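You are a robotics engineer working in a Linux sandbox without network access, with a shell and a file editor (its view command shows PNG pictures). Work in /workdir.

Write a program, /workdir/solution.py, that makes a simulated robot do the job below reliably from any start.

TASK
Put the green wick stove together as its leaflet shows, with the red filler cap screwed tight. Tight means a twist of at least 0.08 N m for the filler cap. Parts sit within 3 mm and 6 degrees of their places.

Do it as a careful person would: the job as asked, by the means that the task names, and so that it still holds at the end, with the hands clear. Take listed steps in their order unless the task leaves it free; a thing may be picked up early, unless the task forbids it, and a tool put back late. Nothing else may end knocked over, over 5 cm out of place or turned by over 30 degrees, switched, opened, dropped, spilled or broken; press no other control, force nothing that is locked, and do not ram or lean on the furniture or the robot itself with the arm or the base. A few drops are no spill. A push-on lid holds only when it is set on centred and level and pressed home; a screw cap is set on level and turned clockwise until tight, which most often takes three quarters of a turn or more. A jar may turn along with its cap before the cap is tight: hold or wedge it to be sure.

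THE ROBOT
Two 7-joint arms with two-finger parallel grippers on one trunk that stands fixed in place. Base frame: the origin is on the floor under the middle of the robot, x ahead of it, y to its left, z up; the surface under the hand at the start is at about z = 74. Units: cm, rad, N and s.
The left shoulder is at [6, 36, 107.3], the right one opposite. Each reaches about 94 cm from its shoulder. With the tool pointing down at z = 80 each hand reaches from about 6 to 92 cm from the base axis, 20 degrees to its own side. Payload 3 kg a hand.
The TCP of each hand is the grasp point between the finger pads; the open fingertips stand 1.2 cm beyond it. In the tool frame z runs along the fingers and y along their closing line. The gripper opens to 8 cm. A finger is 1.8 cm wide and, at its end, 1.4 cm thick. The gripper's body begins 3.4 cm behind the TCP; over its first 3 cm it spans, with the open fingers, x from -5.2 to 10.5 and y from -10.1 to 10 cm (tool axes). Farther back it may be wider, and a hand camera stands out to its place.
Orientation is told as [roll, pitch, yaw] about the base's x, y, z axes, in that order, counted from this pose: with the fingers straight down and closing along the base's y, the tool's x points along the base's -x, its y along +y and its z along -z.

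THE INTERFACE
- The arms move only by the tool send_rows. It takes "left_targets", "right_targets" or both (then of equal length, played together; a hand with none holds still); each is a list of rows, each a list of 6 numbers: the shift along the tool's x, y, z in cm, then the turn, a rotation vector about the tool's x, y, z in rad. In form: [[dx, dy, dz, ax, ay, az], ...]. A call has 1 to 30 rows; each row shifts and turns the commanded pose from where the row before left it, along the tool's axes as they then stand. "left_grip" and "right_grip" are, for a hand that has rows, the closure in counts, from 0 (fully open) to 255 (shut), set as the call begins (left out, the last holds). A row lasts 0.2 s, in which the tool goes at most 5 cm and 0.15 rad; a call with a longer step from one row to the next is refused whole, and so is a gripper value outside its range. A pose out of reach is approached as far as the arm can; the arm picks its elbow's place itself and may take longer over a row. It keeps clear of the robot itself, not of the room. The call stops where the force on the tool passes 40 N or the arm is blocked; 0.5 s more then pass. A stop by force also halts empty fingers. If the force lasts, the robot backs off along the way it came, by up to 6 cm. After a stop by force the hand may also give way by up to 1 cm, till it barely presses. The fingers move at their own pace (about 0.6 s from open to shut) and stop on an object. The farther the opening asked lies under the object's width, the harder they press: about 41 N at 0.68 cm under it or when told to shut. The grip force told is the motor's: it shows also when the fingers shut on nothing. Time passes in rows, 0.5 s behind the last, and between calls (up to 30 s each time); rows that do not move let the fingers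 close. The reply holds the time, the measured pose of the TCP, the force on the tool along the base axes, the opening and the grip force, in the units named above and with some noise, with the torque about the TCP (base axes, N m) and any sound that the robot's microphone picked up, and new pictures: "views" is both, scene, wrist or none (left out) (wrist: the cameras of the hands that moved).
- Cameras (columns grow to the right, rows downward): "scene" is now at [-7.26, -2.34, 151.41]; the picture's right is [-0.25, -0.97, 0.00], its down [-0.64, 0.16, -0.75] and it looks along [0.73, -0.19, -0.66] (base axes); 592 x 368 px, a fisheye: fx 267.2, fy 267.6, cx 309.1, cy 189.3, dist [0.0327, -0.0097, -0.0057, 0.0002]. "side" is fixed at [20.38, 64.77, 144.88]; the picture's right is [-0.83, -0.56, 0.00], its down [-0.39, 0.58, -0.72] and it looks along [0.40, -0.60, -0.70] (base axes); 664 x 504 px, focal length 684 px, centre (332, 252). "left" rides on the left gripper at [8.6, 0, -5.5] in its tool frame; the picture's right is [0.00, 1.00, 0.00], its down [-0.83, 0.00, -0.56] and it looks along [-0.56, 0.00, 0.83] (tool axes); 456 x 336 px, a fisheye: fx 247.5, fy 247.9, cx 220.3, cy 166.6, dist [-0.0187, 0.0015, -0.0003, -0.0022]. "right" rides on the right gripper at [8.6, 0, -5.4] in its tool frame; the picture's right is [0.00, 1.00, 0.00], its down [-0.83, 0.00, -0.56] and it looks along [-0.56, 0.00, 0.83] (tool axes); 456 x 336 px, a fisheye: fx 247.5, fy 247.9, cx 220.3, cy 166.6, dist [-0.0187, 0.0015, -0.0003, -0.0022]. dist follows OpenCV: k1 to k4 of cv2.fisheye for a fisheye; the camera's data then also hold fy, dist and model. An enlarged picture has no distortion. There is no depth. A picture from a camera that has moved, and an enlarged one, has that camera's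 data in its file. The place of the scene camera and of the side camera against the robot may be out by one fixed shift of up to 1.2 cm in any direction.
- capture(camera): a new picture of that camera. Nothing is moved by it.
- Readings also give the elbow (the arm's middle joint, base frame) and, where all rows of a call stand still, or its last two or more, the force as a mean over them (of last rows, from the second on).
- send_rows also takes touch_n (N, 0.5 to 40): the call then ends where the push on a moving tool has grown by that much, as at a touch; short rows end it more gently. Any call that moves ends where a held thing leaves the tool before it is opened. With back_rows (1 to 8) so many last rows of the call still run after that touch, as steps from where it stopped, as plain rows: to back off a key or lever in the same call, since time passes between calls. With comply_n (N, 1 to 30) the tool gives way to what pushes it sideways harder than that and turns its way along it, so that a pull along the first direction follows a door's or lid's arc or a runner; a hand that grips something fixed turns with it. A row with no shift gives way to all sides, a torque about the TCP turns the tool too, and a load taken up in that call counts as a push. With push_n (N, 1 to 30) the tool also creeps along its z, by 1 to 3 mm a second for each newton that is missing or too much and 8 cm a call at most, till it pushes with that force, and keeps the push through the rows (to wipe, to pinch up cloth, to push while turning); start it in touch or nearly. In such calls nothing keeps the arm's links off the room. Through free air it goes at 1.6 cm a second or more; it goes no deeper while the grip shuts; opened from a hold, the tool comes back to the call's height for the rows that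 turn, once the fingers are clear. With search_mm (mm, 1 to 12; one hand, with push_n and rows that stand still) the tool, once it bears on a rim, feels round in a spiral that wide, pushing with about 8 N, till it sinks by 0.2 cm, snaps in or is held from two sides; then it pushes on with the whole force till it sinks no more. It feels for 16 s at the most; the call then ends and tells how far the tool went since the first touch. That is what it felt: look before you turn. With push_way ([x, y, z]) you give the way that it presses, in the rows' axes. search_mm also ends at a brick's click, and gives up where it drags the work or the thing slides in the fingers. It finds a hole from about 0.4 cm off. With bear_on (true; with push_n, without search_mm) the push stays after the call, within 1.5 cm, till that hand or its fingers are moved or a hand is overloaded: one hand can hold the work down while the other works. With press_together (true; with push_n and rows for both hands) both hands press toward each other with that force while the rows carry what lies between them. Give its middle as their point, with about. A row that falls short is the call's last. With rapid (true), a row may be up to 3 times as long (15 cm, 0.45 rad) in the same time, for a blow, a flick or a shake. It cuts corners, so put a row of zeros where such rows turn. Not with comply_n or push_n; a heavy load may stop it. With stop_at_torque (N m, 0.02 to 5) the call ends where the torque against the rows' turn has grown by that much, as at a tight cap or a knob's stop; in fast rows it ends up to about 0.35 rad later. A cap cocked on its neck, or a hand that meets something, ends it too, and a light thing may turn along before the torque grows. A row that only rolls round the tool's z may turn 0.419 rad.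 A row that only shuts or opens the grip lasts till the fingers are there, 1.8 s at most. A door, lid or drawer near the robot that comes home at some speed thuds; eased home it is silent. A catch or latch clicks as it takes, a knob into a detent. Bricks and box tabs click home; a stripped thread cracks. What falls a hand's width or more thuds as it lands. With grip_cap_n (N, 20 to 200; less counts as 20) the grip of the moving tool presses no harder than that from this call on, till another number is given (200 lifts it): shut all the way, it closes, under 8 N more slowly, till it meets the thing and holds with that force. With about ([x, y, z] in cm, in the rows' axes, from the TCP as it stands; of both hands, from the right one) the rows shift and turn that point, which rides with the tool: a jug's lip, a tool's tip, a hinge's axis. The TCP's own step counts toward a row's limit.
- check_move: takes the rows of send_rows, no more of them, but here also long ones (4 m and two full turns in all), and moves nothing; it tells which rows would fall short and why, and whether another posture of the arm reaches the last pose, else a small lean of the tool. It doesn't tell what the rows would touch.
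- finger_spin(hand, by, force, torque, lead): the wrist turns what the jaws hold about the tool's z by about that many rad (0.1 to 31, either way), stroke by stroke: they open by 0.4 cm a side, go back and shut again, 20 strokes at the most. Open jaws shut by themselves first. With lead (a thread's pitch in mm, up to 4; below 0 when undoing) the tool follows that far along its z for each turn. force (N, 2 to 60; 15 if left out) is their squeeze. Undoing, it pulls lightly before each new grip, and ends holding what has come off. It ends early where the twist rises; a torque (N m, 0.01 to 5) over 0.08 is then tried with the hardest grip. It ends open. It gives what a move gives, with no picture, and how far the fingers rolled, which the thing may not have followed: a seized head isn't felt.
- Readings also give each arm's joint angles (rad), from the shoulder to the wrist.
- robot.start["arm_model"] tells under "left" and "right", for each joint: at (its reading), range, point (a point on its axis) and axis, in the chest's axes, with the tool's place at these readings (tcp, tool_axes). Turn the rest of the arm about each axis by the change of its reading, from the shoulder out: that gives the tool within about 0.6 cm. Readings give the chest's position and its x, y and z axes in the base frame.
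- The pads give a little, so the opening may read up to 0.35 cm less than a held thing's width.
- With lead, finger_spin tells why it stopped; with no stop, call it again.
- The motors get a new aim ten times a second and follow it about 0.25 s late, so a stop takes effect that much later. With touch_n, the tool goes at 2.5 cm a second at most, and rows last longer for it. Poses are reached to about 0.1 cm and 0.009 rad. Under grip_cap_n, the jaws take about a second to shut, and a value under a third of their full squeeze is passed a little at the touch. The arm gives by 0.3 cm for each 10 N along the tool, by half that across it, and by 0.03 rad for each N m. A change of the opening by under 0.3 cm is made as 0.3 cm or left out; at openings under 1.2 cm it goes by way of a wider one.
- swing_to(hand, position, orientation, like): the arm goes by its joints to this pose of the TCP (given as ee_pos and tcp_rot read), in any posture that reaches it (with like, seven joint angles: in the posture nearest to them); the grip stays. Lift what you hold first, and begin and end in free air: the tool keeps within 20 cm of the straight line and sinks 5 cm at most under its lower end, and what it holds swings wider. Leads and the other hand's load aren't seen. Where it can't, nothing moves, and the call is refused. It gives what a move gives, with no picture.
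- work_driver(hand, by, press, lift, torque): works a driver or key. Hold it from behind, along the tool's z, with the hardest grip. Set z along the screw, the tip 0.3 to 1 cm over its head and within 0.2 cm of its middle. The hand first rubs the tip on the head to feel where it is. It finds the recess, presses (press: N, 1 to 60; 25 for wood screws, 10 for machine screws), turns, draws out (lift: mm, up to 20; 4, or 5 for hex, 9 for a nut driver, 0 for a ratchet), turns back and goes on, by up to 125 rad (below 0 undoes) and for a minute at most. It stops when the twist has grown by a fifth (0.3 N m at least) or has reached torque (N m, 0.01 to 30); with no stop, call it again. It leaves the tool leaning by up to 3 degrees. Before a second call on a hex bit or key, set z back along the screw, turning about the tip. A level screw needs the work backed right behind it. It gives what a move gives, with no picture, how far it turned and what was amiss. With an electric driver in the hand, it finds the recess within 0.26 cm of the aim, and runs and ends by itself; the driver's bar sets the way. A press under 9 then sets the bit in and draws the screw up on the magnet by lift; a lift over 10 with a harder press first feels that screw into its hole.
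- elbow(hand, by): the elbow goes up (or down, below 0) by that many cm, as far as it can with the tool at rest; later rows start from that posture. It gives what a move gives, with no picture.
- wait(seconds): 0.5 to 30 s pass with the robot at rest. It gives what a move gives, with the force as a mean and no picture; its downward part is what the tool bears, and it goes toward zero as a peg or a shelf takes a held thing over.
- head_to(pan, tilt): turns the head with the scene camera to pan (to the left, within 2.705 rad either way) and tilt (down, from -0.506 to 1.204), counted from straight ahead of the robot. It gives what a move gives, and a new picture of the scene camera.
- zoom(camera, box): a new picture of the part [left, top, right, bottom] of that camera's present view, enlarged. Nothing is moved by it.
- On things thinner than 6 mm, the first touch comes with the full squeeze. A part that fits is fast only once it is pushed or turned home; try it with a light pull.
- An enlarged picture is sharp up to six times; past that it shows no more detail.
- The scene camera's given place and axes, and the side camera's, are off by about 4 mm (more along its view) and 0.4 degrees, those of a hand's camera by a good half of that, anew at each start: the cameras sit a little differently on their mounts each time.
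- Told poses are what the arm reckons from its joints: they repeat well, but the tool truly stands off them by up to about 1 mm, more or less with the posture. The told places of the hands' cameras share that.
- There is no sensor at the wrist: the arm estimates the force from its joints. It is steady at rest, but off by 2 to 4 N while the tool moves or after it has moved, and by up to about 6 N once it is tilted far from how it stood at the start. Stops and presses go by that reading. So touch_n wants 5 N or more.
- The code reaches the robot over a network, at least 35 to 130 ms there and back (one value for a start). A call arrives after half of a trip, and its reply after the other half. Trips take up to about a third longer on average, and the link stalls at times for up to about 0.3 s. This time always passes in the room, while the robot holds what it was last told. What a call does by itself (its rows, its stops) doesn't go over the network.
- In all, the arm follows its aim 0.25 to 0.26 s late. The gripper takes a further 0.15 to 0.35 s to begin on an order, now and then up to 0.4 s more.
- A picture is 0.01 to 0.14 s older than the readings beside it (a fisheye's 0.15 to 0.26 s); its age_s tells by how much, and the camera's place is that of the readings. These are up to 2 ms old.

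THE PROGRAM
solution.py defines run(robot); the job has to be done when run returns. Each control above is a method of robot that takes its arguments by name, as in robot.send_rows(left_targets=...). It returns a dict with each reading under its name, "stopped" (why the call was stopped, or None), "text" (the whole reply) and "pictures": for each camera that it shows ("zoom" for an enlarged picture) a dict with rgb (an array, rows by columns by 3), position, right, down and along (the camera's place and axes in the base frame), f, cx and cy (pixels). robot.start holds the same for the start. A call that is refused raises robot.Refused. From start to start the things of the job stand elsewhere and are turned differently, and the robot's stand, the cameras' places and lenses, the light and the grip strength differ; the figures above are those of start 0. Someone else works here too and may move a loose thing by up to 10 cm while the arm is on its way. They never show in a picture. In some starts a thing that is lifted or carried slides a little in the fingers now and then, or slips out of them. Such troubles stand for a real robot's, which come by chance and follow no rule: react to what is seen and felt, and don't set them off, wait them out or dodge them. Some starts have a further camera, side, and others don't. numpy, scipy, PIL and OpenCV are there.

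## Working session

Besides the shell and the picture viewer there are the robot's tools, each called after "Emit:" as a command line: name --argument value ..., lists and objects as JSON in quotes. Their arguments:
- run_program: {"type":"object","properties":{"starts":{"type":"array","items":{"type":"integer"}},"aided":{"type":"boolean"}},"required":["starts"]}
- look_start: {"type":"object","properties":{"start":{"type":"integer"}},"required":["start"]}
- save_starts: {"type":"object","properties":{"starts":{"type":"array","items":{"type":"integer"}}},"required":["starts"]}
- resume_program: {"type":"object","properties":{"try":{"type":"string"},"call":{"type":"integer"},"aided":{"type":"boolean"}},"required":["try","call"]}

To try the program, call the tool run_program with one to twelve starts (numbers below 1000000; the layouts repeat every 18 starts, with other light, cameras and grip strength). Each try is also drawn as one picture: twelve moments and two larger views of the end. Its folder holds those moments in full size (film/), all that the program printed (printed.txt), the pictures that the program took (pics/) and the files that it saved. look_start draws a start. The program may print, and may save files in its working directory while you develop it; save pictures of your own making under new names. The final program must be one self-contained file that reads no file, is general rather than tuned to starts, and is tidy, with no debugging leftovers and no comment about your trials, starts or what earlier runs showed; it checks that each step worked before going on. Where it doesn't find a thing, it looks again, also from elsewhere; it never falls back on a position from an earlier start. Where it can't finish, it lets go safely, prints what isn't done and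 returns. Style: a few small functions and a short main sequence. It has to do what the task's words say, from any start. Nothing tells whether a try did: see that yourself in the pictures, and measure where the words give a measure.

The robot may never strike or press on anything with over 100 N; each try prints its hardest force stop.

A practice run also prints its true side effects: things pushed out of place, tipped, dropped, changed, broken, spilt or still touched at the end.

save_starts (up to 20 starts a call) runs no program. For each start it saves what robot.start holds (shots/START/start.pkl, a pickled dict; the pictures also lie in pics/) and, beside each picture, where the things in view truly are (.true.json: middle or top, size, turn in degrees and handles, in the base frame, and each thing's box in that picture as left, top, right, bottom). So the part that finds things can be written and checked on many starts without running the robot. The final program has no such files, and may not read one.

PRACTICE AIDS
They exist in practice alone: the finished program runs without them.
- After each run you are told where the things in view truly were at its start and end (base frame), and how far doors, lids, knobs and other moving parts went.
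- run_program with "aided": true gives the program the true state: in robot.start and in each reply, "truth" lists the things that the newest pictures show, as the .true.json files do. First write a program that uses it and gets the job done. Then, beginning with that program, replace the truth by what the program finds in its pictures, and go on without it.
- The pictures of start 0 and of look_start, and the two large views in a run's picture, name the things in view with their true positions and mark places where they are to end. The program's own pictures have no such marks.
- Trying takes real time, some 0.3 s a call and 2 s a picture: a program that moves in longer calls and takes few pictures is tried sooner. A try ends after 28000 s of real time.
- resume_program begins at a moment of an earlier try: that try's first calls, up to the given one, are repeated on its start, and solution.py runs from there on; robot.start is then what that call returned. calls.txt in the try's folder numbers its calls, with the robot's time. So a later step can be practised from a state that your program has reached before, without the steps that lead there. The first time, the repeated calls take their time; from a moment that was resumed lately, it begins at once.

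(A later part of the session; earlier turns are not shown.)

```bash
cd /workdir && cat src/d_bench.py src/e_find.py
```

```text
# ---------------------------------------------------------------- the bench

FIXTURES = {"board": BOARD, "leaflet": LEAFLET, "base": BASE}
LOOSE = (1, 1, 1, 0.3, 0.3, 0.3)
SNUG = (0.3, 0.3, 0.3, 0.05, 0.05, 0.05)
LEVEL = (1, 1, 0.005, 0.001, 0.001, 0.3)
SURE = {CAP: 0.65, RING: 0.6, INNER: 0.73, OUTER: 0.68, SHIELD: 0.6, LEG: 0.6, SUPPORT: 0.55}


def shape_of(name):
    return FIXTURES[name] if name in FIXTURES else PARTS[name].shape


def grounded(shape, poses):
    """Poses shifted so that the shape's middle is over the origin and its lowest point at height 0."""
    poses = frame(-place_of(poses)) @ poses @ frame(-shape.middle)
    return lift(-apply(poses, shape.cloud)[..., 2].min(-1)) @ poses


@functools.lru_cache(maxsize=None)
def rests(shape):
    """The ways in which a shape may rest on the origin."""
    if shape is BASE or shape is LEAFLET:
        return spin(np.radians(np.arange(-180, 180, 10) if shape is BASE else np.arange(-40, 41, 5)))
    tips = {CAP: (28, 90), INNER: (14, 90), OUTER: (14, 90), SHIELD: (90,), LEG: (77, 90, 103)}.get(shape, ())
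    ways = [spin(np.radians(np.arange(0, 120, 10)))] if shape is SUPPORT else [] if shape is LEG else [[np.eye(4)]]
    ways += [spin(ROUND if tip > 45 else ROUND[::3]) @ pitch(np.radians(tip)) for tip in tips]
    return grounded(shape, np.concatenate(ways))


def grid(middle, spans, step):
    sides = [spaced(centre - span, centre + span, step) for centre, span in zip(middle, spans)]
    return np.stack(np.meshgrid(*sides), -1).reshape(-1, 3)


class Bench:
    """The robot's arms and cameras, and where it believes things to be."""

    def __init__(self, robot):
        self.link = Link(robot)
        self.arms = [Arm(self.link, side) for side in ("left", "right")]
        self.head = Camera(self.link, "scene")
        self.poses = {}
        self.mounted = []
        self.tight = False

    def middle(self, name):
        return apply(self.poses[name], shape_of(name).middle[None])[0]

    def bodies(self, but=()):
        """Shapes and poses of the things that stand about."""
        held = [arm.holding for arm in self.arms]
        return [(shape_of(name), pose) for name, pose in self.poses.items() if name not in (*but, *held)]

    def cloud(self, near, within, but=()):
        cloud = np.concatenate([np.zeros((0, 3))] + [apply(pose, shape.cloud) for shape, pose in self.bodies(but)])
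        return cloud[(norm((cloud - near)[:, :2], axis=1) < within) & (cloud[:, 2] > BOARD_TOP - 0.1)]

    def ground(self, points):
        """The height of the board or the table under points."""
        if "board" not in self.poses:
            return np.full(points.shape[:-1], BOARD_TOP)
        on_board = (np.abs(apply(inv(self.poses["board"]), points)[..., :2]) < BOARD.cloud.max(0)[:2]).all(-1)
        return np.where(on_board, BOARD_TOP, TABLE)

    def guesses(self, name, middle, spans, step):
        """Resting poses of a thing all over a patch, where no other thing is known to be."""
        shape, places = shape_of(name), grid(middle, (*spans, 0), step)
        places[:, 2] = TABLE if shape is LEAFLET else self.ground(places)
        for other, pose in self.bodies(but=(name, "board")):
            taken = cKDTree(apply(pose, np.r_[other.cloud, other.cloud * [0.4, 0.4, 1]])[:, :2])
            places = places[taken.query(places[:, :2])[0] > min(shape.cloud[:, 0].max() - 0.8, 3) + 0.5]
        return (frame(places)[:, None] @ rests(shape)).reshape(-1, 4, 4)

    def shift_base(self, pose):
        for name in self.mounted:
            self.poses[name] = pose @ inv(self.poses["base"]) @ self.poses[name]
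        self.poses["base"] = pose

    # ---- moving about

    def crowding(self, arm, poses, opening, cloud):
        """What tool poses cost for coming near things; infinite where the hand would touch one."""
        hand = hand_shape(opening)
        corners = apply(poses, hand.cloud)
        gaps = hand.gaps(poses, cloud)
        wrist = arm.wrist(poses)
        fingers = gaps[:, :4].min(-1)
        body = np.minimum(gaps[:, 4:].min(-1), norm(cloud - wrist[:, None], axis=-1).min(-1, initial=20) - 8)
        clear = (fingers > 0.1) & (body > 0.4) & ((corners[..., 2] - self.ground(corners)).min(-1) > 0.15)
        cost = 0.15 / np.clip(fingers, 0.1, 2) + 1.2 / np.clip(body, 0.1, 4)
        return np.where(clear & (wrist[:, 2] > BOARD_TOP + 8), cost, np.inf)

    def cost(self, arm, poses, opening, rise, but=()):
        """What it costs to have the tool at each of many poses."""
        flat = poses.reshape(-1, 4, 4)
        cost = arm.strain(flat, rise)
        fit = np.isfinite(cost)
        if fit.any():
            cloud = self.cloud(place_of(flat[fit]).mean(0), 30, but)
            cloud = cloud[cloud[:, 2] > place_of(flat[fit])[:, 2].min() - 7]
            cost[fit] += in_batches(lambda batch: self.crowding(arm, batch, opening, cloud), flat[fit], 50)
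        return cost.reshape(poses.shape[:-2])

    def travel(self, arm, target):
        """Takes the tool up, across and down to a pose, no higher than it must go to pass over things."""
        if target is not arm.rest:
            self.park(self.other_arm(arm))
        start, cloud = arm.pose, self.cloud(place_of(target), 200)
        for height in np.arange(min(start[2, 3], target[2, 3]), 125, 1.5):
            ends = [lift(max(height - pose[2, 3], 0)) @ pose for pose in (start, target)]
            way = arm.path(*ends, 3, 0.25)
            near = cloud[cloud[:, 2] > height - 22]
            near = near[cKDTree(place_of(way)[:, :2]).query(near[:, :2])[0] < 25]
            gap = min(arm.hand.gaps(way, near).min(), apply(way, arm.hand.cloud)[..., 2].min() - BOARD_TOP)
            if arm.holding:
                bounds, load = PARTS[arm.holding].bounds, way @ arm.held
                gap = min(gap, bounds.gaps(load, near).min() - 1, apply(load, bounds.cloud)[..., 2].min() - BOARD_TOP - 1)
            if gap > 2.5:
                break
        for pose in (*ends, target):
            if np.abs(inv(pose) @ arm.pose - np.eye(4)).max() > 0.03:
                arm.move(pose, 3.0 if arm.holding else 4.0)

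    def park(self, *arms):
        for arm in arms:
            if norm(place_of(arm.pose) - place_of(arm.rest)) > 2:
                self.travel(arm, arm.rest)
                arm.tuck_elbow()

    def nearest_arm(self, point):
        return self.arms[int(point[1] < self.poses["base"][1, 3])]

    def other_arm(self, arm):
        return self.arms[arm is self.arms[0]]

    # ---- looking

    def look(self, arm, name, pose=None, margin=1.5, share=0.75):
        """A hand camera's view of a thing, with what may hide it."""
        self.link.call("wait", seconds=0.5)
        points = apply(self.poses[name] if pose is None else pose, shape_of(name).cloud)
        view = arm.camera.enlarge(arm.pose @ arm.mount, points, margin)
        view.screens, view.share = [(arm.hand, arm.pose)] + self.bodies(but=(name,)), share
        if arm.holding not in (None, name):
            view.screens.append((shape_of(arm.holding), arm.pose @ arm.held))
        return view

    def hidden(self, name, points, eyes):
        """The share of some points that other things hide from each eye."""
        hidden = np.zeros((len(eyes), len(points)), bool)
        for shape, pose in self.bodies(but=(name,)):
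            if norm(apply(pose, shape.middle[None]) - points.mean(0)) < shape.radius + 20:
                hidden |= shape.hides(apply(inv(pose), points), apply(inv(pose), eyes)[:, None])
        return hidden.mean(1)

    def visit(self, arm, name, earlier=(), distance=9.0):
        """Takes a hand camera to where it sees a thing well, away from where earlier views were taken."""
        shape, middle = shape_of(name), self.middle(name)
        points = apply(self.poses[name], shape.cloud[::len(shape.cloud) // 25])
        aside = unit(np.cross(middle - arm.shoulder, UP))
        away = max(points[:, 2].max() - middle[2], shape.radius) + distance
        poses = np.concatenate([frame(middle, lean * aside) @ spin(ROUND) @ DOWN @ lift(-away - further)
                                for lean in (-0.35, 0, 0.25, 0.5) for further in (0, 6)])
        eyes = place_of(poses @ arm.mount)
        cost = self.cost(arm, poses, 8.0, 0.0) + 4 * self.hidden(name, points, eyes)
        cost += 0.04 * norm(eyes - middle, axis=1) + 0.1 * np.abs(arm.angles(poses)[2] - arm.angles(arm.pose)[2])
        for view in earlier:
            cost += 0.2 * np.maximum(13 - norm((eyes - view.eye)[:, :2], axis=1), 0)
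        if not np.isfinite(cost.min()):
            raise Trouble(f"no hand gets a view of the {name}")
        self.travel(arm, poses[cost.argmin()])

    def views_of(self, arm, name, distances=(9.0, 9.0), margin=2.0, earlier=()):
        views = []
        for distance in distances:
            self.visit(arm, name, [*earlier, *views], distance)
            views.append(self.look(arm, name, margin=margin))
        return views

    def head_views(self, points, margin, pan=0.0):
        """Views of the head camera about some points, with the arms out of the way."""
        self.park(*self.arms)
        pose = camera_pose(self.link.call("head_to", pan=pan, tilt=0.9)["pictures"]["scene"])
        return [self.head.enlarge(pose, point[None], margin) for point in points]


# ---------------------------------------------------------------- finding things

def calibrate(bench, camera, views, doubt):
    """Learns a camera's mount and colour cast from views of the base; gives the base's pose."""
    def place(unknowns, view):
        seen = view.pose @ inv(frame(unknowns[:, 6:9], unknowns[:, 9:])) @ inv(view.pose)
        return seen @ nudge(base, unknowns[:, :6], BASE.middle)

    base = bench.poses["base"]
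    fits = [refine(BASE, views, place, doubt, np.geomspace(reach, 0.05, 14)) for reach in (0.6, 1.0, 1.8)]
    unknowns, agreed = max(fits, key=lambda fit: fit[1])
    if agreed < 0.6:
        raise Trouble(f"the {camera.name} camera's views of the base don't agree")
    base = nudge(base, unknowns[:6], BASE.middle)
    camera.error = camera.error @ frame(unknowns[6:9], unknowns[9:])
    wood = apply(base, around(np.radians(np.r_[35:145, 215:325]), 11.5))
    tones = [[view.read(tone, view.project(wood)) for tone in view.tones()[:2]] for view in views]
    tones = np.concatenate(tones, axis=1)
    camera.tint = camera.tint + np.median(tones[:, tones[0] > np.median(tones[0])], axis=1) - [0.22, -0.33]
    return base


def neck_side(pose, views):
    """Of the three turns of the base at which its sockets fit, the one at which the neck does."""
    options = pose @ spin(THIRDS)
    mouths = apply(options, NECK + around(ROUND, 0.6) + 6 * UP)
    return options[np.argmin(sum(view.read(view.map(View.colour, "green"), view.project(mouths)).mean(-1) for view in views))]


def glimpse_base(bench, near, pan):
    """The base's pose in a close view of the head camera, and that view."""
    views = bench.head_views([place_of(near) + BASE.middle], 15, pan)
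    merit, pose = search(BASE, views, bench.guesses("base", place_of(near), (3, 3), 0.6), LEVEL)
    if merit < 0.5:
        raise Trouble("the base is not in view")
    return neck_side(pose, views), views[0]


def find_base(bench, pan):
    """Finds the base with the head camera, then fixes its pose and all three cameras' mounts from close by."""
    middle = around(np.array(pan), 58.0) + BOARD_TOP * UP
    rough = search(BASE, bench.head_views([middle], 55, pan), bench.guesses("base", middle, (36, 40), 2.0), LEVEL)[1]
    bench.poses["base"] = glimpse_base(bench, rough, pan)[0]
    for arm in bench.arms[::-1]:
        views = bench.views_of(arm, "base", (9.0, 15.0, 9.0), 3.0)
        guesses = frame(grid((0, 0, 0), (3, 3, 0), 0.5)) @ bench.poses["base"]
        bench.poses["base"] = neck_side(search(BASE, views, guesses, LEVEL)[1], views)
        bench.poses["base"] = calibrate(bench, arm.camera, views, (*LEVEL, 0.25, 0.25, 0.4, 0.005, 0.005, 0.005))
    seen, view = glimpse_base(bench, bench.poses["base"], 0.0)
    shift = inv(view.pose) @ frame(place_of(bench.poses["base"]) - place_of(seen)) @ view.pose
    bench.head.error, view.pose = bench.head.error @ shift, view.pose @ shift
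    calibrate(bench, bench.head, [view], (1e-4,) * 6 + (0.8, 0.8, 0.8, 0.005, 0.005, 0.005))


def track_base(bench, arm):
    """Follows the base, which slides when it is pushed; gives how far it is seen to have gone."""
    believed = bench.poses["base"]
    for span, step, turns in ((1, 0.33, np.arange(-0.1, 0.11, 0.05)), (12, 1.0, np.arange(-0.9, 0.91, 0.15))):
        view = bench.look(arm, "base", margin=span + 1, share=0.1)
        guesses = frame(grid((0, 0, 0), (span, span, 0), step))[:, None] @ believed @ spin(turns)
        merit, pose = refit(BASE, [view], believed, guesses, (0.3, 0.3, 0.005, 0.001, 0.001, 0.03))
        if merit > 0.52:
            bench.shift_base(pose)
            break
    return norm(place_of(bench.poses["base"]) - place_of(believed))


def spot(bench, name, views, guesses, doubt=(1, 1, 0.3, 0.1, 0.1, 0.3), least=0.45):
    """Notes where a thing is if one of the guesses leads to it; tells whether one did."""
    if len(guesses):
        for view in views:
            view.screens = bench.bodies(but=(name,))
        merit, pose = search(shape_of(name), views, guesses, doubt)
        if merit > least:
            bench.poses[name] = pose
            return True
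    return False


def survey(bench):
    """Notes where the board, the leaflet and the loose parts are, as the head camera shows them."""
    middle = place_of(bench.poses["base"])
    tiles = bench.head_views([middle + (2, y, 2) for y in (-44, -15, 14, 38)], 23)
    if "board" not in bench.poses:
        spot(bench, "board", tiles, frame(grid((0, 0, 0), (10, 10, 0), 1.0)) @ bench.poses["base"], LEVEL, 0.0)
    beyond = middle + (30, 12, 0)
    spot(bench, "leaflet", bench.head_views([beyond + 12 * UP], 42), bench.guesses("leaflet", beyond, (14, 24), 1.5), LEVEL)
    loose = [name for name in ("heat shield", *LEGS, "outer chimney", "inner chimney", "burner ring", "pan support", "filler cap")
             if name not in bench.mounted]
    for name in loose:
        bench.poses.pop(name, None)
    for name in loose:
        if name in LEGS:
            hole = apply(bench.poses["board"], RACK_HOLES)[LEGS.index(name)]
            spot(bench, name, tiles, frame(grid(hole, (0.6, 0.6, 0), 0.3)), (0.3, 0.3, 0.1, 0.01, 0.01, 0.01), 0.3)
        else:
            spot(bench, name, tiles, bench.guesses(name, middle + (0, -5, 0), (24, 54), 1.0))


def sweep(bench, name):
    """Looks for a part from above with the hand cameras, along the whole board and beside it."""
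    for y, x in [(y, x) for y in (-45, -20, 15, 38) for x in (-12, 12)]:
        point = place_of(bench.poses["base"]) + (x, y, 0)
        arm = bench.nearest_arm(point)
        poses = frame(grid(point + 30 * UP, (12, 12, 0), 6))[:, None] @ spin(ROUND[::2]) @ DOWN
        aim = (poses @ arm.mount @ lift(42.0))[..., :2, 3]
        cost = bench.cost(arm, poses, 8.0, 0.0) + 0.2 * norm(aim - point[:2], axis=-1)
        if np.isfinite(cost.min()):
            bench.travel(arm, poses.reshape(-1, 4, 4)[cost.argmin()])
            bench.link.call("wait", seconds=0.5)
            view = arm.camera.enlarge(arm.pose @ arm.mount, point[None], 19)
            if spot(bench, name, [view], bench.guesses(name, point, (16, 16), 0.8), least=0.5 if name in LEGS else 0.62):
                yield


def right_way_up(name, pose, views):
    """The outer chimney's ends differ only in the first row of holes, which is whole at its top."""
    if PARTS[name].shape is not OUTER or tilt_of(pose) < 0.8:
        return pose
    flipped = pose @ lift(9.2) @ pitch(np.pi)
    if tilt_of(flipped) < 0.8:
        return flipped

    def holes(pose):
        total = 0
        for view in views:
            eye = apply(inv(pose), view.eye[None])[0]
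            band = around(np.arctan2(eye[1], eye[0]) + np.linspace(-0.7, 0.7, 60), 2.75) + lift(np.array([8.68, 8.74, 8.8]))[:, None, :3, 3]
            total += np.log(view.read(view.image, view.project(apply(pose, band)))[..., 1]).std(-1).mean()
        return total
    return max(pose, flipped, key=holes)


def inspect(bench, name, earlier=()):
    """Fits a part in two close views about where it is believed to be; gives the views if it is there."""
    shape, believed, middle = shape_of(name), bench.poses[name], bench.middle(name)
    arm = bench.nearest_arm(middle)
    views = bench.views_of(arm, name, earlier=earlier)
    on_stove = norm((middle - bench.middle("base"))[:2]) < BASE.radius
    if on_stove:
        track_base(bench, arm)
    guesses = frame(grid((0, 0, 0), (1.2, 1.2, 0.4), 0.4)) @ believed
    fit = refit(shape, views, believed, guesses, SNUG, np.arange(0.4, 3.1, 0.4))
    if fit[0] < 0.75 or tilt_of(fit[1]) > 0.1:
        askew = nudge(believed, DICE.normal(size=(2400, 6)) * [1, 1, 1, 0.2, 0.2, 0.2], shape.middle)
        for guesses in (askew, bench.guesses(name, middle, (1.5, 1.5), 0.5)):
            if len(guesses):
                fit = max(fit, search(shape, views, guesses, LOOSE), key=merit_of)
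    merit, pose = fit
    points = apply(pose, shape.cloud)
    strayed = cKDTree(apply(believed, shape.cloud)).query(points)[0].max() > 2
    sunk = max(bench.ground(points).min() - points[:, 2].min(), 0)
    sure = sunk < 0.6 and merit > SURE[shape] - 0.08 * (tilt_of(pose) > 0.8 or on_stove and not strayed)
    if not earlier and merit > 0.45 and (strayed or not sure):
        bench.poses[name] = pose
        return inspect(bench, name, views[:1])
    if not sure:
        return None
    bench.poses[name] = lift(sunk) @ right_way_up(name, pose, views)
    return views


def whereabouts(bench, name):
    """Tries one idea after another of where a part is: as noted, near there, and anywhere on the table."""
    if name in bench.poses:
        yield
        for distance in (16.0, 22.0):
            arm, middle = bench.nearest_arm(bench.middle(name)), bench.middle(name)
            bench.visit(arm, name, distance=distance)
            if spot(bench, name, [bench.look(arm, name, margin=distance - 2)], bench.guesses(name, middle, (distance - 2,) * 2, 0.7)):
                yield
    survey(bench)
    if name in bench.poses:
        yield
    bench.poses.pop(name, None)
    yield from sweep(bench, name)


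def locate(bench, name):
    """Finds a part exactly; gives the views that show it."""
    for _ in whereabouts(bench, name):
        views = inspect(bench, name)
        if views:
            return views
    bench.poses.pop(name, None)
    raise Trouble(f"the {name} is nowhere to be seen")
```

```bash
cd /workdir && cat src/f_work.py src/z_dev.py
```

```text
# ---------------------------------------------------------------- planning

def free_seats(bench, name):
    """The places on the stove where a part may go."""
    seats = bench.poses["base"] @ PARTS[name].seats
    others = [bench.poses[leg] for leg in LEGS if leg in bench.mounted and leg != name]
    if name in LEGS:
        return seats[[all(norm(place_of(seat) - place_of(other)) > 3 for other in others) for seat in seats]]
    return seats


def is_seated(bench, name):
    shape, pose = shape_of(name), bench.poses[name]
    top = 2 * shape.middle[None]
    misses = (apply(free_seats(bench, name), top) - apply(pose, top))[:, 0]
    fits = (norm(misses[:, :2], axis=1) < (1.0 if shape is LEG else 0.3)) & (np.abs(misses[:, 2]) < 0.25)
    return fits.any() and tilt_of(pose) < np.radians(5) and (shape is not CAP or bench.tight)


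def free_spots(bench, name, ways):
    """A few roomy places on the board to set a part down, the nearer the better."""
    shape, board = shape_of(name), bench.poses["board"]
    border = shape.cloud[:, 0].max() + 1.5 if tilt_of(ways[0]) < 0.1 else shape.radius + 1
    places = apply(board, grid((0, 0, 0), (12.25 - border, 43 - border, 0), 1.5))
    places[:, 2] = BOARD_TOP
    cloud = bench.cloud(place_of(board), 80, but=(name,))
    room = cKDTree(cloud[cloud[:, 2] > BOARD_TOP + 0.2, :2]).query(places[:, :2])[0] - border
    reach = np.min([norm(places - arm.shoulder, axis=1) for arm in bench.arms], axis=0)
    merit = np.minimum(room, 7) - 0.08 * norm(places - bench.middle(name), axis=1)
    usable = (room > 0) & (reach < 78)
    return [spot @ way for spot in distinct(BASE, frame(places[usable]), merit[usable], 12)[::2] for way in ways]


def handy_lies(bench, name):
    """Places to lay a part from which a hand can take it by its top and stand it up, the easiest first."""
    part = PARTS[name]
    lying = rests(part.shape)[np.abs(rests(part.shape)[:, 2, 2]) < 0.1]
    spots = np.reshape(free_spots(bench, name, lying), (-1, len(lying), 4, 4))
    by_top = spin(np.array([0, np.pi]))[:, None] @ part.grips[np.abs(part.leans - np.pi / 4) < 0.01]
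    costs = np.array([[bench.cost(arm, ways[:, None, None] @ by_top, part.approach, 10.0, but=(name,)).min((1, 2))
                       for arm in bench.arms] for ways in spots]).min(1).ravel()
    return [spots.reshape(-1, 4, 4)[k] for k in np.argsort(costs)[:10] if costs[k] < costs.min() + 0.4]


def goals(bench, name):
    """Where to take a part, by preference: to its seat, upright onto the board, or to a handier place."""
    shape, pose = shape_of(name), bench.poses[name]
    yield free_seats(bench, name)[:1], True
    if shape is not LEG:
        yield free_spots(bench, name, [np.eye(4)]), False
    if tilt_of(pose) > 0.8:
        yield handy_lies(bench, name), False
    elif shape is not LEG:
        yield free_spots(bench, name, [grounded(shape, pose)]), False


def transfers(bench, arm, name, places, final):
    """The cheapest ways for an arm to bring a part to one of some places: tool poses at both ends, and the rise there."""
    part, pose = PARTS[name], bench.poses[name]
    picks = pose @ spin(part.turns)[:, None] @ part.grips
    taking = bench.cost(arm, picks, part.approach, 10.0, but=(name,)) + part.weakness
    if tilt_of(pose) > 0.1:
        taking += 4 * np.abs(picks[..., 2, 1])
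    usable = np.isfinite(taking.min(0)) & (part.leans < (part.steepest if final else np.inf))
    picks, taking = picks[:, usable], taking[:, usable]
    rise = max(part.stages[0], 17.0 * (name in LEGS)) + 3 if final else 8.0
    options = []
    for rank, goal in enumerate(places if usable.any() else ()):
        sets = goal @ spin(part.turns)[:, None] @ part.grips[usable]
        setting = bench.cost(arm, sets, part.release, rise, but=(name,)) + 0.1 * rank
        rim = apply(goal, around(ROUND, part.shape.cloud[:, 0].max()) + 2.5 * UP)
        setting += 3 * bench.hidden(name, rim, place_of(sets @ arm.mount).reshape(-1, 3)).reshape(setting.shape)
        options += [(taking[a, k] + setting[b, k], picks[a, k], sets[b, k]) for k in range(usable.sum())
                    for a in np.argsort(taking[:, k])[:2] for b in np.argsort(setting[:, k])[:2]]
    return [(start, end, rise) for cost, start, end in sorted(options, key=lambda option: option[0])[:25] if cost < np.inf]


def plan(bench, name):
    """Chooses an arm, a grip and a goal; gives the arm, the tool's pose on the part, the goal and whether it is the seat."""
    pose = bench.poses[name]
    if PARTS[name].turns is ROUND:
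        pose = bench.poses[name] = pose @ spin(np.arctan2(pose[2, 1], pose[2, 0]))
    nearest = bench.nearest_arm(bench.middle(name))
    for places, final in goals(bench, name):
        for arm in (nearest, bench.other_arm(nearest)):
            for start, end, rise in transfers(bench, arm, name, places, final):
                if norm(place_of(arm.pose) - place_of(start)) > 35:
                    bench.visit(arm, name)
                if arm.can_pass([lift(10.0) @ start, start, lift(10.0) @ start, lift(rise) @ end, end]):
                    grip = inv(pose) @ start
                    return arm, grip, end @ inv(grip), final
    raise Trouble(f"there is no way to take the {name}")


# ---------------------------------------------------------------- handling

def same_turn(name, pose, like):
    turns = PARTS[name].turns
    return respin(pose, like, np.radians(np.arange(0, 360, 0.1)) if turns is ROUND else turns)


def confirm(bench, arm, name, views):
    """Takes a further view of a part that is about to be gripped, to see that it has stayed put."""
    shape, pose = shape_of(name), bench.poses[name]
    view = bench.look(arm, name, share=0.4)
    merit, found = settle(shape, [view], pose, SNUG)
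    if merit < 0.5 or norm(place_of(found) - place_of(pose)) > 0.6:
        raise Trouble(f"the {name} is no longer where it was")
    bench.poses[name] = settle(shape, [*views, view], pose, SNUG)[1]


def examine(bench, arm):
    """Measures how the held part sits in the fingers."""
    name, part = arm.holding, PARTS[arm.holding]
    if arm.grips:
        view = bench.look(arm, name, arm.pose @ arm.held, 2.0, share=0.4)
        down = UP @ arm.pose[:3, :3] * -1
        slides = frame(np.outer(np.arange(-0.6, 3.1, 0.3), down))[:, None] @ pitch(np.arange(-0.3, 0.31, 0.05))
        guesses = arm.pose @ frame(grid((0, 0, 0), (0.6, 0, 0), 0.3))[:, None, None] @ slides @ arm.held
        merit, pose = refit(part.shape, [view], arm.pose @ arm.held, guesses, SNUG, -np.arange(0.4, 3.1, 0.4))
        if merit > 0.5:
            arm.held = same_turn(name, inv(arm.pose) @ pose, arm.held)
            bench.poses[name] = arm.pose @ arm.held
            return
    raise Trouble(f"the {name} is not in the fingers as it should be")


def unscrew(bench, arm):
    """Frees a cap that sits badly on its neck."""
    bench.tight = False
    bench.link.call("finger_spin", hand=arm.side, by=-25, force=20, torque=0.3, lead=-3)
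    if not arm.grips:
        raise Trouble("the filler cap does not come off")


def pick(bench, arm, name, grip, views):
    part = PARTS[name]
    top = apply(bench.poses[name], part.shape.cloud)[:, 2].max()
    tool = bench.poses[name] @ grip
    bench.travel(arm, lift(top + 4.0 - tool[2, 3]) @ tool)
    arm.grip(part.approach)
    confirm(bench, arm, name, views)
    tool = bench.poses[name] @ grip
    arm.move(frame((*place_of(tool)[:2], arm.pose[2, 3])) @ frame(-place_of(tool)) @ tool)
    if arm.feel(tool, 0.4) and arm.pose[2, 3] > tool[2, 3] + 0.3:
        raise Trouble(f"the hand touched something on its way to the {name}")
    confirm(bench, arm, name, views)
    arm.grip(0)
    arm.holding, arm.held, arm.source = name, inv(arm.pose) @ bench.poses[name], bench.poses[name]
    if part.shape is CAP and norm(place_of(bench.poses[name]) - place_of(free_seats(bench, name)[0])) < 1.8:
        unscrew(bench, arm)
    arm.move(lift(4.5) @ arm.pose, 1.0)
    examine(bench, arm)


def let_go(bench, arm):
    """Opens the fingers a little and draws them up clear of what they held."""
    name = arm.holding
    bench.poses[name] = arm.pose @ arm.held
    arm.grip(max(PARTS[name].release, arm.reading("opening")))
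    arm.holding = None
    top = apply(bench.poses[name], shape_of(name).cloud)[:, 2].max()
    arm.move(lift(max(top + 3.5 - arm.pose[2, 3], 2)) @ arm.pose, 1.0)
    arm.grip(8)


def set_down(bench, arm, goal):
    bench.travel(arm, lift(3.0) @ goal @ inv(arm.held))
    examine(bench, arm)
    arm.move(lift(1.5) @ goal @ inv(arm.held))
    arm.feel(lift(-0.7) @ goal @ inv(arm.held), 0.2)
    let_go(bench, arm)


def screw_tight(bench, arm):
    """Turns the cap until the twist rises, and notes whether it did."""
    for _ in range(4):
        text = bench.link.call("finger_spin", hand=arm.side, by=6.3, force=20, torque=0.13, lead=3)["text"]
        bench.tight = "torque asked for" in text
        if bench.tight:
            break


def thread_pins(bench, arm, goal):
    """Lowers the support's lugs one by one, each over its own pin, since the legs lean in their sockets."""
    tips = np.array([apply(bench.poses[leg], 2 * LEG.middle[None])[0] for leg in LEGS])
    lugs, heights = apply(goal, SOCKETS), np.full(3, 1.7)
    for k, lug in enumerate(lugs):
        aside = (tips[norm(tips - lug, axis=1).argmin()] - lug) * [1, 1, 0]
        for heights[k] in (1.7, 0.75):
            turn = Rotation.align_vectors(SOCKETS + np.outer(heights - heights.mean(), UP), SOCKETS)[0].as_rotvec()
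            if arm.feel(frame(aside) @ goal @ frame(heights.mean() * UP, turn) @ inv(arm.held), 0.2):
                return
    arm.feel(lift(0.6) @ goal @ inv(arm.held), 0.2)


def insert(bench, arm, goal):
    """Lines the held part up over its seat and lowers it by touch, trying again where it catches."""
    name, part = arm.holding, PARTS[arm.holding]
    seat = inv(bench.poses["base"]) @ goal
    sink = 1.0 if part.shape is CAP else 0.0

    def tool(height):
        return lift(height) @ bench.poses["base"] @ seat @ inv(arm.held)

    bench.travel(arm, tool(part.stages[0] + 1.5))
    for _ in range(4):
        for height, lower in zip(part.stages, (*part.stages[1:], sink - 0.6)):
            examine(bench, arm)
            if part.shape is not SUPPORT and track_base(bench, arm) > 1.5:
                raise Trouble("the base has been moved")
            arm.move(tool(height), 0.5)
            arm.move(tool(height), 0.5)
            if part.shape is SUPPORT:
                thread_pins(bench, arm, bench.poses["base"] @ seat)
            touched = arm.feel(tool(lower))
            if touched:
                break
        examine(bench, arm)
        above = (inv(bench.poses["base"] @ seat) @ bench.poses[name])[2, 3]
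        if touched and above < sink + 0.3:
            if part.shape is CAP:
                screw_tight(bench, arm)
                arm.held = inv(arm.pose) @ bench.poses["base"] @ seat
            return let_go(bench, arm)
        arm.move(lift(part.stages[0] - above) @ arm.pose, 1.0)
    raise Trouble(f"the {name} does not go into its seat")


def recover(bench):
    """Gets the hands clear after a mishap; a leg goes back where it was, any other part onto the board."""
    for arm in bench.arms:
        name = arm.holding
        if name and arm.grips:
            arm.drive(lift(6.0) @ arm.pose, 1.0)
            goal = arm.source if name in LEGS else free_spots(bench, name, [grounded(shape_of(name), arm.pose @ arm.held)])[0]
            bench.travel(arm, lift(4.0) @ goal @ inv(arm.held))
            arm.feel(lift(-1.0) @ goal @ inv(arm.held))
            let_go(bench, arm)
        elif name:
            bench.poses[name] = arm.pose @ arm.held
            bench.poses[name][2, 3] = arm.source[2, 3]
            arm.holding = None
        if arm.pose[2, 3] < 100:
            arm.drive(lift(6.0) @ arm.pose, 1.0)
        arm.grip(8)


# ---------------------------------------------------------------- the job

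def prepare(bench, attempt):
    find_base(bench, (0.0, 0.5, -0.5)[attempt % 3])
    survey(bench)
    return True


def advance(bench, attempt, name):
    """Looks at a part; tells whether it sits in its place, and otherwise takes it there or a step nearer."""
    if PARTS[name].shape is SUPPORT and attempt and name in bench.poses and not is_seated(bench, name):
        for leg in LEGS:
            inspect(bench, leg)
    views = locate(bench, name)
    if is_seated(bench, name):
        bench.mounted.append(name)
        return True
    arm, grip, goal, final = plan(bench, name)
    pick(bench, arm, name, grip, views)
    (insert if final else set_down)(bench, arm, goal)
    return False


def withdraw(bench, attempt):
    bench.park(*bench.arms)
    return True


def persist(bench, attempts, step, *arguments):
    """Repeats a step till it tells that it is done, clearing the hands after any trouble."""
    troubled = False
    for attempt in range(attempts):
        try:
            if troubled or any(arm.holding for arm in bench.arms):
                recover(bench)
            troubled = False
            if step(bench, attempt, *arguments):
                return True
        except Trouble as trouble:
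            print(f"Trouble: {trouble}.")
            troubled = True
    return False


def run(robot):
    bench = Bench(robot)
    if persist(bench, 4, prepare):
        for name in ORDER:
            if not persist(bench, 14, advance, name):
                break
    persist(bench, 3, withdraw)
    missing = [name for name in ORDER if name not in bench.mounted]
    print("Not done: " + ", ".join(missing) if missing else "The stove is assembled.")


# DEV
import time as _t, pickle as _pk, os as _os, traceback as _tb
np.set_printoptions(precision=2, suppress=True, linewidth=200)
_S = dict(bench=None, n=0, calls=0, truth={}, f=None, depth=0)
def _log(*a):
    if _S['f'] is None: _S['f'] = open('log.txt', 'w')
    b = _S['bench']
    print(f"[{_S['calls']} {b.link.readings['time_s'] if b else 0:.0f}s]", *a, file=_S['f'], flush=True)
_NAMES = {id(BASE): 'stove base', id(CAP): 'filler cap', id(RING): 'burner ring', id(INNER): 'inner chimney', id(OUTER): 'outer chimney', id(SHIELD): 'heat shield', id(LEG): 'stove leg', id(SUPPORT): 'pan support', id(BOARD): 'stove parts board', id(LEAFLET): 'stove leaflet'}
def _cmp(shape, pose, views):
    c = apply(pose, shape.middle[None])[0]; out = f'{c} tilt {np.degrees(tilt_of(pose)):.1f}'
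    T = [t for v in views for t in (v.truth or []) if t['name'] == _NAMES[id(shape)]][::-1]
    if T:
        t = min(T, key=lambda t: round(norm(c - t['centre']), 0))
        if shape is SUPPORT: c = min((apply(pose @ spin(a), np.array([[.9, 0, 1.2]]))[0] for a in THIRDS), key=lambda c: norm(c - t['centre']))
        out += f" err {c - t['centre']} true tilt {t['tilt']}"
    return out
def _draw(shape, pose, views, tag):
    ims = []
    for v in views[-4:]:
        im = v.rgb.copy(); _, px, _, sh = edges(shape, pose, v, 1, v.screens); px = px[sh & v.covers(px)]
        for x, y in np.rint(px).astype(int): im[y:y + 2, x:x + 2] = (0, 255, 255) if shape is CAP else (255, 0, 255)
        ims.append(cv2.resize(im, (456, 456)))
    _S['n'] += 1; _os.makedirs('o', exist_ok=True)
    cv2.imwrite(f"o/{_S['n']:03d}_{tag}.jpg", np.hstack(ims)[..., ::-1]); return _S['n']
def _keep(n, shape, views, extra):
    nm = {id(s): k for k, s in globals().items() if isinstance(s, Shape)}
    _pk.dump(dict(shape=nm[id(shape)], views=[dict(call=v.call, f=v.f, centre=v.centre, pose=v.pose, tint=v.tint, detail=v.detail, truth=v.truth, png=cv2.imencode('.png', v.rgb)[1], screens=[(nm.get(id(s)) or float(2 * s.blocks[0][1][1]), p) for s, p in v.screens]) for v in views], **extra), open(f'o/{n:03d}.pkl', 'wb'))
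_call = Link.call
def call(self, control, **k):
    r = _call(self, control, **k); _S['calls'] += 1; _S['last'] = r
    if r.get('stopped'): _log('   stop', control, str(r['stopped']).replace('the force on the tool changed by as much as was asked; the commanded pose now', 'TOUCH').split(' lies')[0][:110], [r.get(h + '_force') for h in ('left', 'right') if h + '_targets' in k])
    if control == 'check_move' and 'fall short' in r['text']: _log('   check', r['text'][-260:].replace('\n', ' | '))
    if control == 'finger_spin': _log('   spin', r[k['hand'] + '_ee_pos'], r[k['hand'] + '_force'], ' | '.join(l for l in r['text'].split('\n') if not l.startswith(('left_', 'right_', 'chest', 'head', 'time_s'))))
    elif 'sound' in r['text'].lower() or 'heard' in r['text'].lower(): _log('   sound', [l for l in r['text'].split('\n') if 'sound' in l.lower() or 'heard' in l.lower()])
    return r
Link.call = call
_vi = View.__init__
def vi(self, picture, *a):
    _vi(self, picture, *a); self.rgb = picture['rgb']; self.truth = _S['last'].get('truth'); self.call = _S['calls']
View.__init__ = vi
_search, _settle, _refit = search, settle, refit
def _note(shape, views, r, doubt, poses, start=None):
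    who = _tb.extract_stack()[-3].name; n = _draw(shape, r[1], views, who); poses = poses.reshape(-1, 4, 4)
    if who != 'spot' or len(views) < 3: _keep(n, shape, views, dict(who=who, pose=r[1], merit=r[0], doubt=doubt, start=start, poses=poses.astype(np.float32) if len(poses) < 3000 else None))
    _log(f'  #{n} {who} {_NAMES[id(shape)]} {r[0]:.2f}', _cmp(shape, r[1], views))
def search(shape, views, poses, doubt, count=4):
    _S['depth'] += 1; r = _search(shape, views, poses, doubt, count); _S['depth'] -= 1
    if not _S['depth']: _note(shape, views, r, doubt, poses)
    return r
def refit(shape, views, pose, poses, doubt, *a):
    _S['depth'] += 1; r = _refit(shape, views, pose, poses, doubt, *a); _S['depth'] -= 1
    _note(shape, views, r, doubt, poses, pose); return r
def settle(shape, views, pose, doubt):
    r = _settle(shape, views, pose, doubt)
    if not _S['depth']:
        who = _tb.extract_stack()[-2].name; n = _draw(shape, r[1], views[-1:], who) if len(views) == 1 else 0
        if n: _keep(n, shape, views, dict(who=who, pose=r[1], merit=r[0], doubt=doubt, start=pose))
        if n: _log(f'  #{n} {who} {_NAMES[id(shape)]} {r[0]:.2f}', _cmp(shape, r[1], views[-1:]))
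    return r
def _wrap(name, after=None):
    f = globals()[name]
    def g(*a, **k):
        t = _t.process_time(); r = f(*a, **k)
        _log(name, *(after(a, r) if after else ())); return r
    globals()[name] = g
def _ang(arm, p):
    l, w, h = arm.angles(p); return f'{place_of(p)} lean {np.degrees(norm(l)):.0f} heading {np.degrees(h):.0f} wound {w:.1f}'
_wrap('calibrate', lambda a, r: (a[1].name, place_of(a[1].error), np.degrees(turn_of(a[1].error)), a[1].tint, place_of(r), np.degrees(turn_of(r)[2]).round(2)))
_wrap('plan', lambda a, r: (a[1], r[0].side, 'final' if r[3] else 'spot', 'grip', place_of(r[1]), np.degrees(tilt_of(r[1] @ DOWN)).round(), 'pick', _ang(r[0], a[0].poses[a[1]] @ r[1]), 'place', _ang(r[0], r[2] @ r[1])))
_wrap('examine', lambda a, r: ('foot in tool', place_of(a[1].held), 'axis', a[1].held[:3, 2], 'opening', a[1].reading('opening')))
_wrap('is_seated', lambda a, r: (a[1], r, place_of(inv(a[0].poses['base']) @ a[0].poses[a[1]])))
_wrap('let_go'); _wrap('recover'); _wrap('survey')
_bi = Bench.__init__
def bi(self, robot): _bi(self, robot); _S['bench'] = self
Bench.__init__ = bi
_ti = Trouble.__init__
def ti(self, *a): _ti(self, *a); _log('TROUBLE', *a)
Trouble.__init__ = ti
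_run = run
def run(robot):
    try: _run(robot)
    except Exception: _log('CRASH', _tb.format_exc()); print('CRASH')
    _log('END', _S['bench'].mounted, f'{_t.process_time():.0f}cpu')
_DROP = ('second leg', 'third leg')
_drive = Arm.drive
def drive(self, target, step=4.0, **k):
    if self.holding in _DROP and self.holding not in _S.setdefault('dropped', []) and 'travel' in [f.name for f in _tb.extract_stack()]:
        _S['dropped'].append(self.holding); rng = np.random.default_rng(int(1000 * self.link.readings['time_s']))
        _drive(self, frame((*rng.normal(size=2) * 0.8, rng.uniform(2, 11))) @ self.pose, 3.0); self.grip(3); _log('   test drop')
        return 'the held thing left the tool (test)'
    return _drive(self, target, step, **k)
Arm.drive = drive
```

```bash
cd /workdir && tail -n 60 solution.py; cat t22.py; cat t24.py; cat ed.py; cat sm.py; ls runs | tail -30
```

```text
import numpy as np
from scipy.spatial.transform import Rotation
np.set_printoptions(precision=2,suppress=True)
def run(robot):
    side='left'
    def state(tag):
        w=robot.wait(seconds=2); r={**w,**robot.capture(camera=side)}; T={t['name']:t for t in r['truth']}; s=T['pan support']; a=np.radians(s['yaw']+90)
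        c=np.array(s['centre'][:2])-.9*np.array([np.cos(a),np.sin(a)]); off=c-T['stove base']['centre'][:2]
        if tag: print(tag,r[side+'_force'],off,s['centre'][2],s['yaw'],T['stove base']['centre'][:2],[(t['centre'][:2],t['tilt']) for t in r['truth'] if t['name']=='stove leg'])
        return off,r
    def shift(r,w):
        R=Rotation.from_euler('xyz',r[side+'_tcp_rot']).as_matrix()@np.diag([-1,1,-1]); robot.send_rows(**{side+'_targets':[[*(R.T@w/3),0,0,0]]*3})
    def grip(c): robot.send_rows(**{side+'_targets':[[0]*6],side+'_grip':c})
    off,r=state('held'); grip(204); off,r=state('  free')
    for aim in (0.45,0.6,0.75):
        grip(255); off,r=state(None); shift(r,np.r_[np.array([aim,0])-off,0]); off,r=state(f'aim {aim}'); shift(r,np.r_[-off,0]); grip(204); off,r=state('  free'); robot.wait(seconds=30); state('  later')
    robot.wait(seconds=30); state('later')
# true offsets from their places of the mounted parts at the end of runs (mm)
import glob,pickle,sys,numpy as np
np.set_printoptions(precision=1,suppress=True,linewidth=200)
for run in sorted(r for p in sys.argv[1:] for r in glob.glob(f'runs/{p}*_start*')):
    try: L=open(run+'/log.txt').read()
    except: continue
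    T={}; legs={}
    for f in sorted(glob.glob(run+'/o/*.pkl')):
        for v in pickle.load(open(f,'rb'))['views']:
            for t in v['truth'] or []:
                T[t['name']]=t
                if t['name']=='stove leg' and t['centre'][2]>87 and 'stove base' in T:
                    d=np.subtract(t['centre'],T['stove base']['centre']); a=np.degrees(np.arctan2(d[1],d[0]))-T['stove base']['yaw']-90
                    legs[round(a/120)%3]=t
    b=T['stove base']; out=[]; y=np.radians(b['yaw']+90); Rm=np.array([[np.cos(y),np.sin(y)],[-np.sin(y),np.cos(y)]])
    for n in ('filler cap','burner ring','inner chimney','outer chimney','heat shield','pan support'):
        s=T.get(n)
        if not s or s['centre'][2]<80.5: out.append(n[:3]+'   -'); continue
        off=np.array(s['centre'][:2])-b['centre'][:2]
        if n=='pan support': a=np.radians(s['yaw']+90); off-=.9*np.array([np.cos(a),np.sin(a)])
        off=Rm@off+((7.4,0) if n=='filler cap' else 0)
        out.append(f'{n[:3]} {10*np.hypot(*off):.1f}'+(f' {10*off}' if n[0] in 'hp' else ''))
    out.append('legs '+' '.join(f"{10*np.hypot(*(Rm@np.subtract(t['centre'],b['centre'])[:2]-8*np.array([np.cos(k*2.0944),np.sin(k*2.0944)]))):.1f}" for k,t in sorted(legs.items())))
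    print(run[5:],' | '.join(out))
from rp import *
import re
for run in sorted(r for p in sys.argv[1:] for r in glob.glob(f'runs/{p}*_start*')):
    L=open(run+'/log.txt').read()
    for nm,key in (('pan support','SUPPORT'),('heat shield','SHIELD')):
      if f"'{nm}'" not in L.split('END')[-1]: continue
      ns=[int(x) for x in re.findall(r'#(\d+) examine '+nm,L)][-3:]; after=[int(x) for x in re.findall(r'#(\d+) inspect '+nm,L) if int(x)>ns[-1]][:1]
      out=[]
      for n in ns[-1:]+after:
        d=get(run[5:],n); T={t['name']:t for t in d['views'][-1].truth}; s=T[nm]; b=T.get('stove base')
        off=np.array(s['centre'][:2])
        if key=='SUPPORT': a=np.radians(s['yaw']+90); off=off-.9*np.array([np.cos(a),np.sin(a)])
        bb=[p for sh,p in d['views'][-1].screens if sh is BASE][0]
        out.append(f"true off {10*(off-b['centre'][:2])} base err {10*(bb[:2,3]-b['centre'][:2])} part err {10*(apply(d['pose'],d['shape'].middle[None])[0][:2]-off)}")
      np.set_printoptions(precision=1); print(run[5:],key[:3],' | '.join(out))
def sub(f, a, b, n=1):
    f = '/workdir/src/' + {'a':'a_geometry','b':'b_vision','c':'c_robot','d':'d_bench','e':'e_find','f':'f_work','z':'z_dev'}[f] + '.py'
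    s = open(f).read(); assert s.count(a) >= 1, (f, a); assert n == 0 or s.count(a) == 1, ('many', f, a); open(f, 'w').write(s.replace(a, b))
# short summary of run logs
import sys,glob,re
for d in sorted(glob.glob(f'/workdir/runs/{sys.argv[1]}*/log.txt')):
    L=open(d).read().split('\n'); print('==',d.split('/')[-2])
    for l in L:
        if re.search(r'TROUBLE|CRASH|END|sound|passed its limit|blocked|Error|left the tool|slid|slip',l) or (len(sys.argv)>2 and re.search(sys.argv[2],l)): print('  ',l[:190])
017_start10
017_start11
017_start13
017_start16
017_start4
017_start5
017_start6
017_start7
017_start8
017_start9
018_start10
018_start4
018_start5
018_start6
018_start7
018_start8
019_start12
019_start2
019_start3
019_start4
020_start12
020_start14
020_start15
020_start16
020_start17
020_start9
021_start4
022_start7
023_start7
024_start7
```

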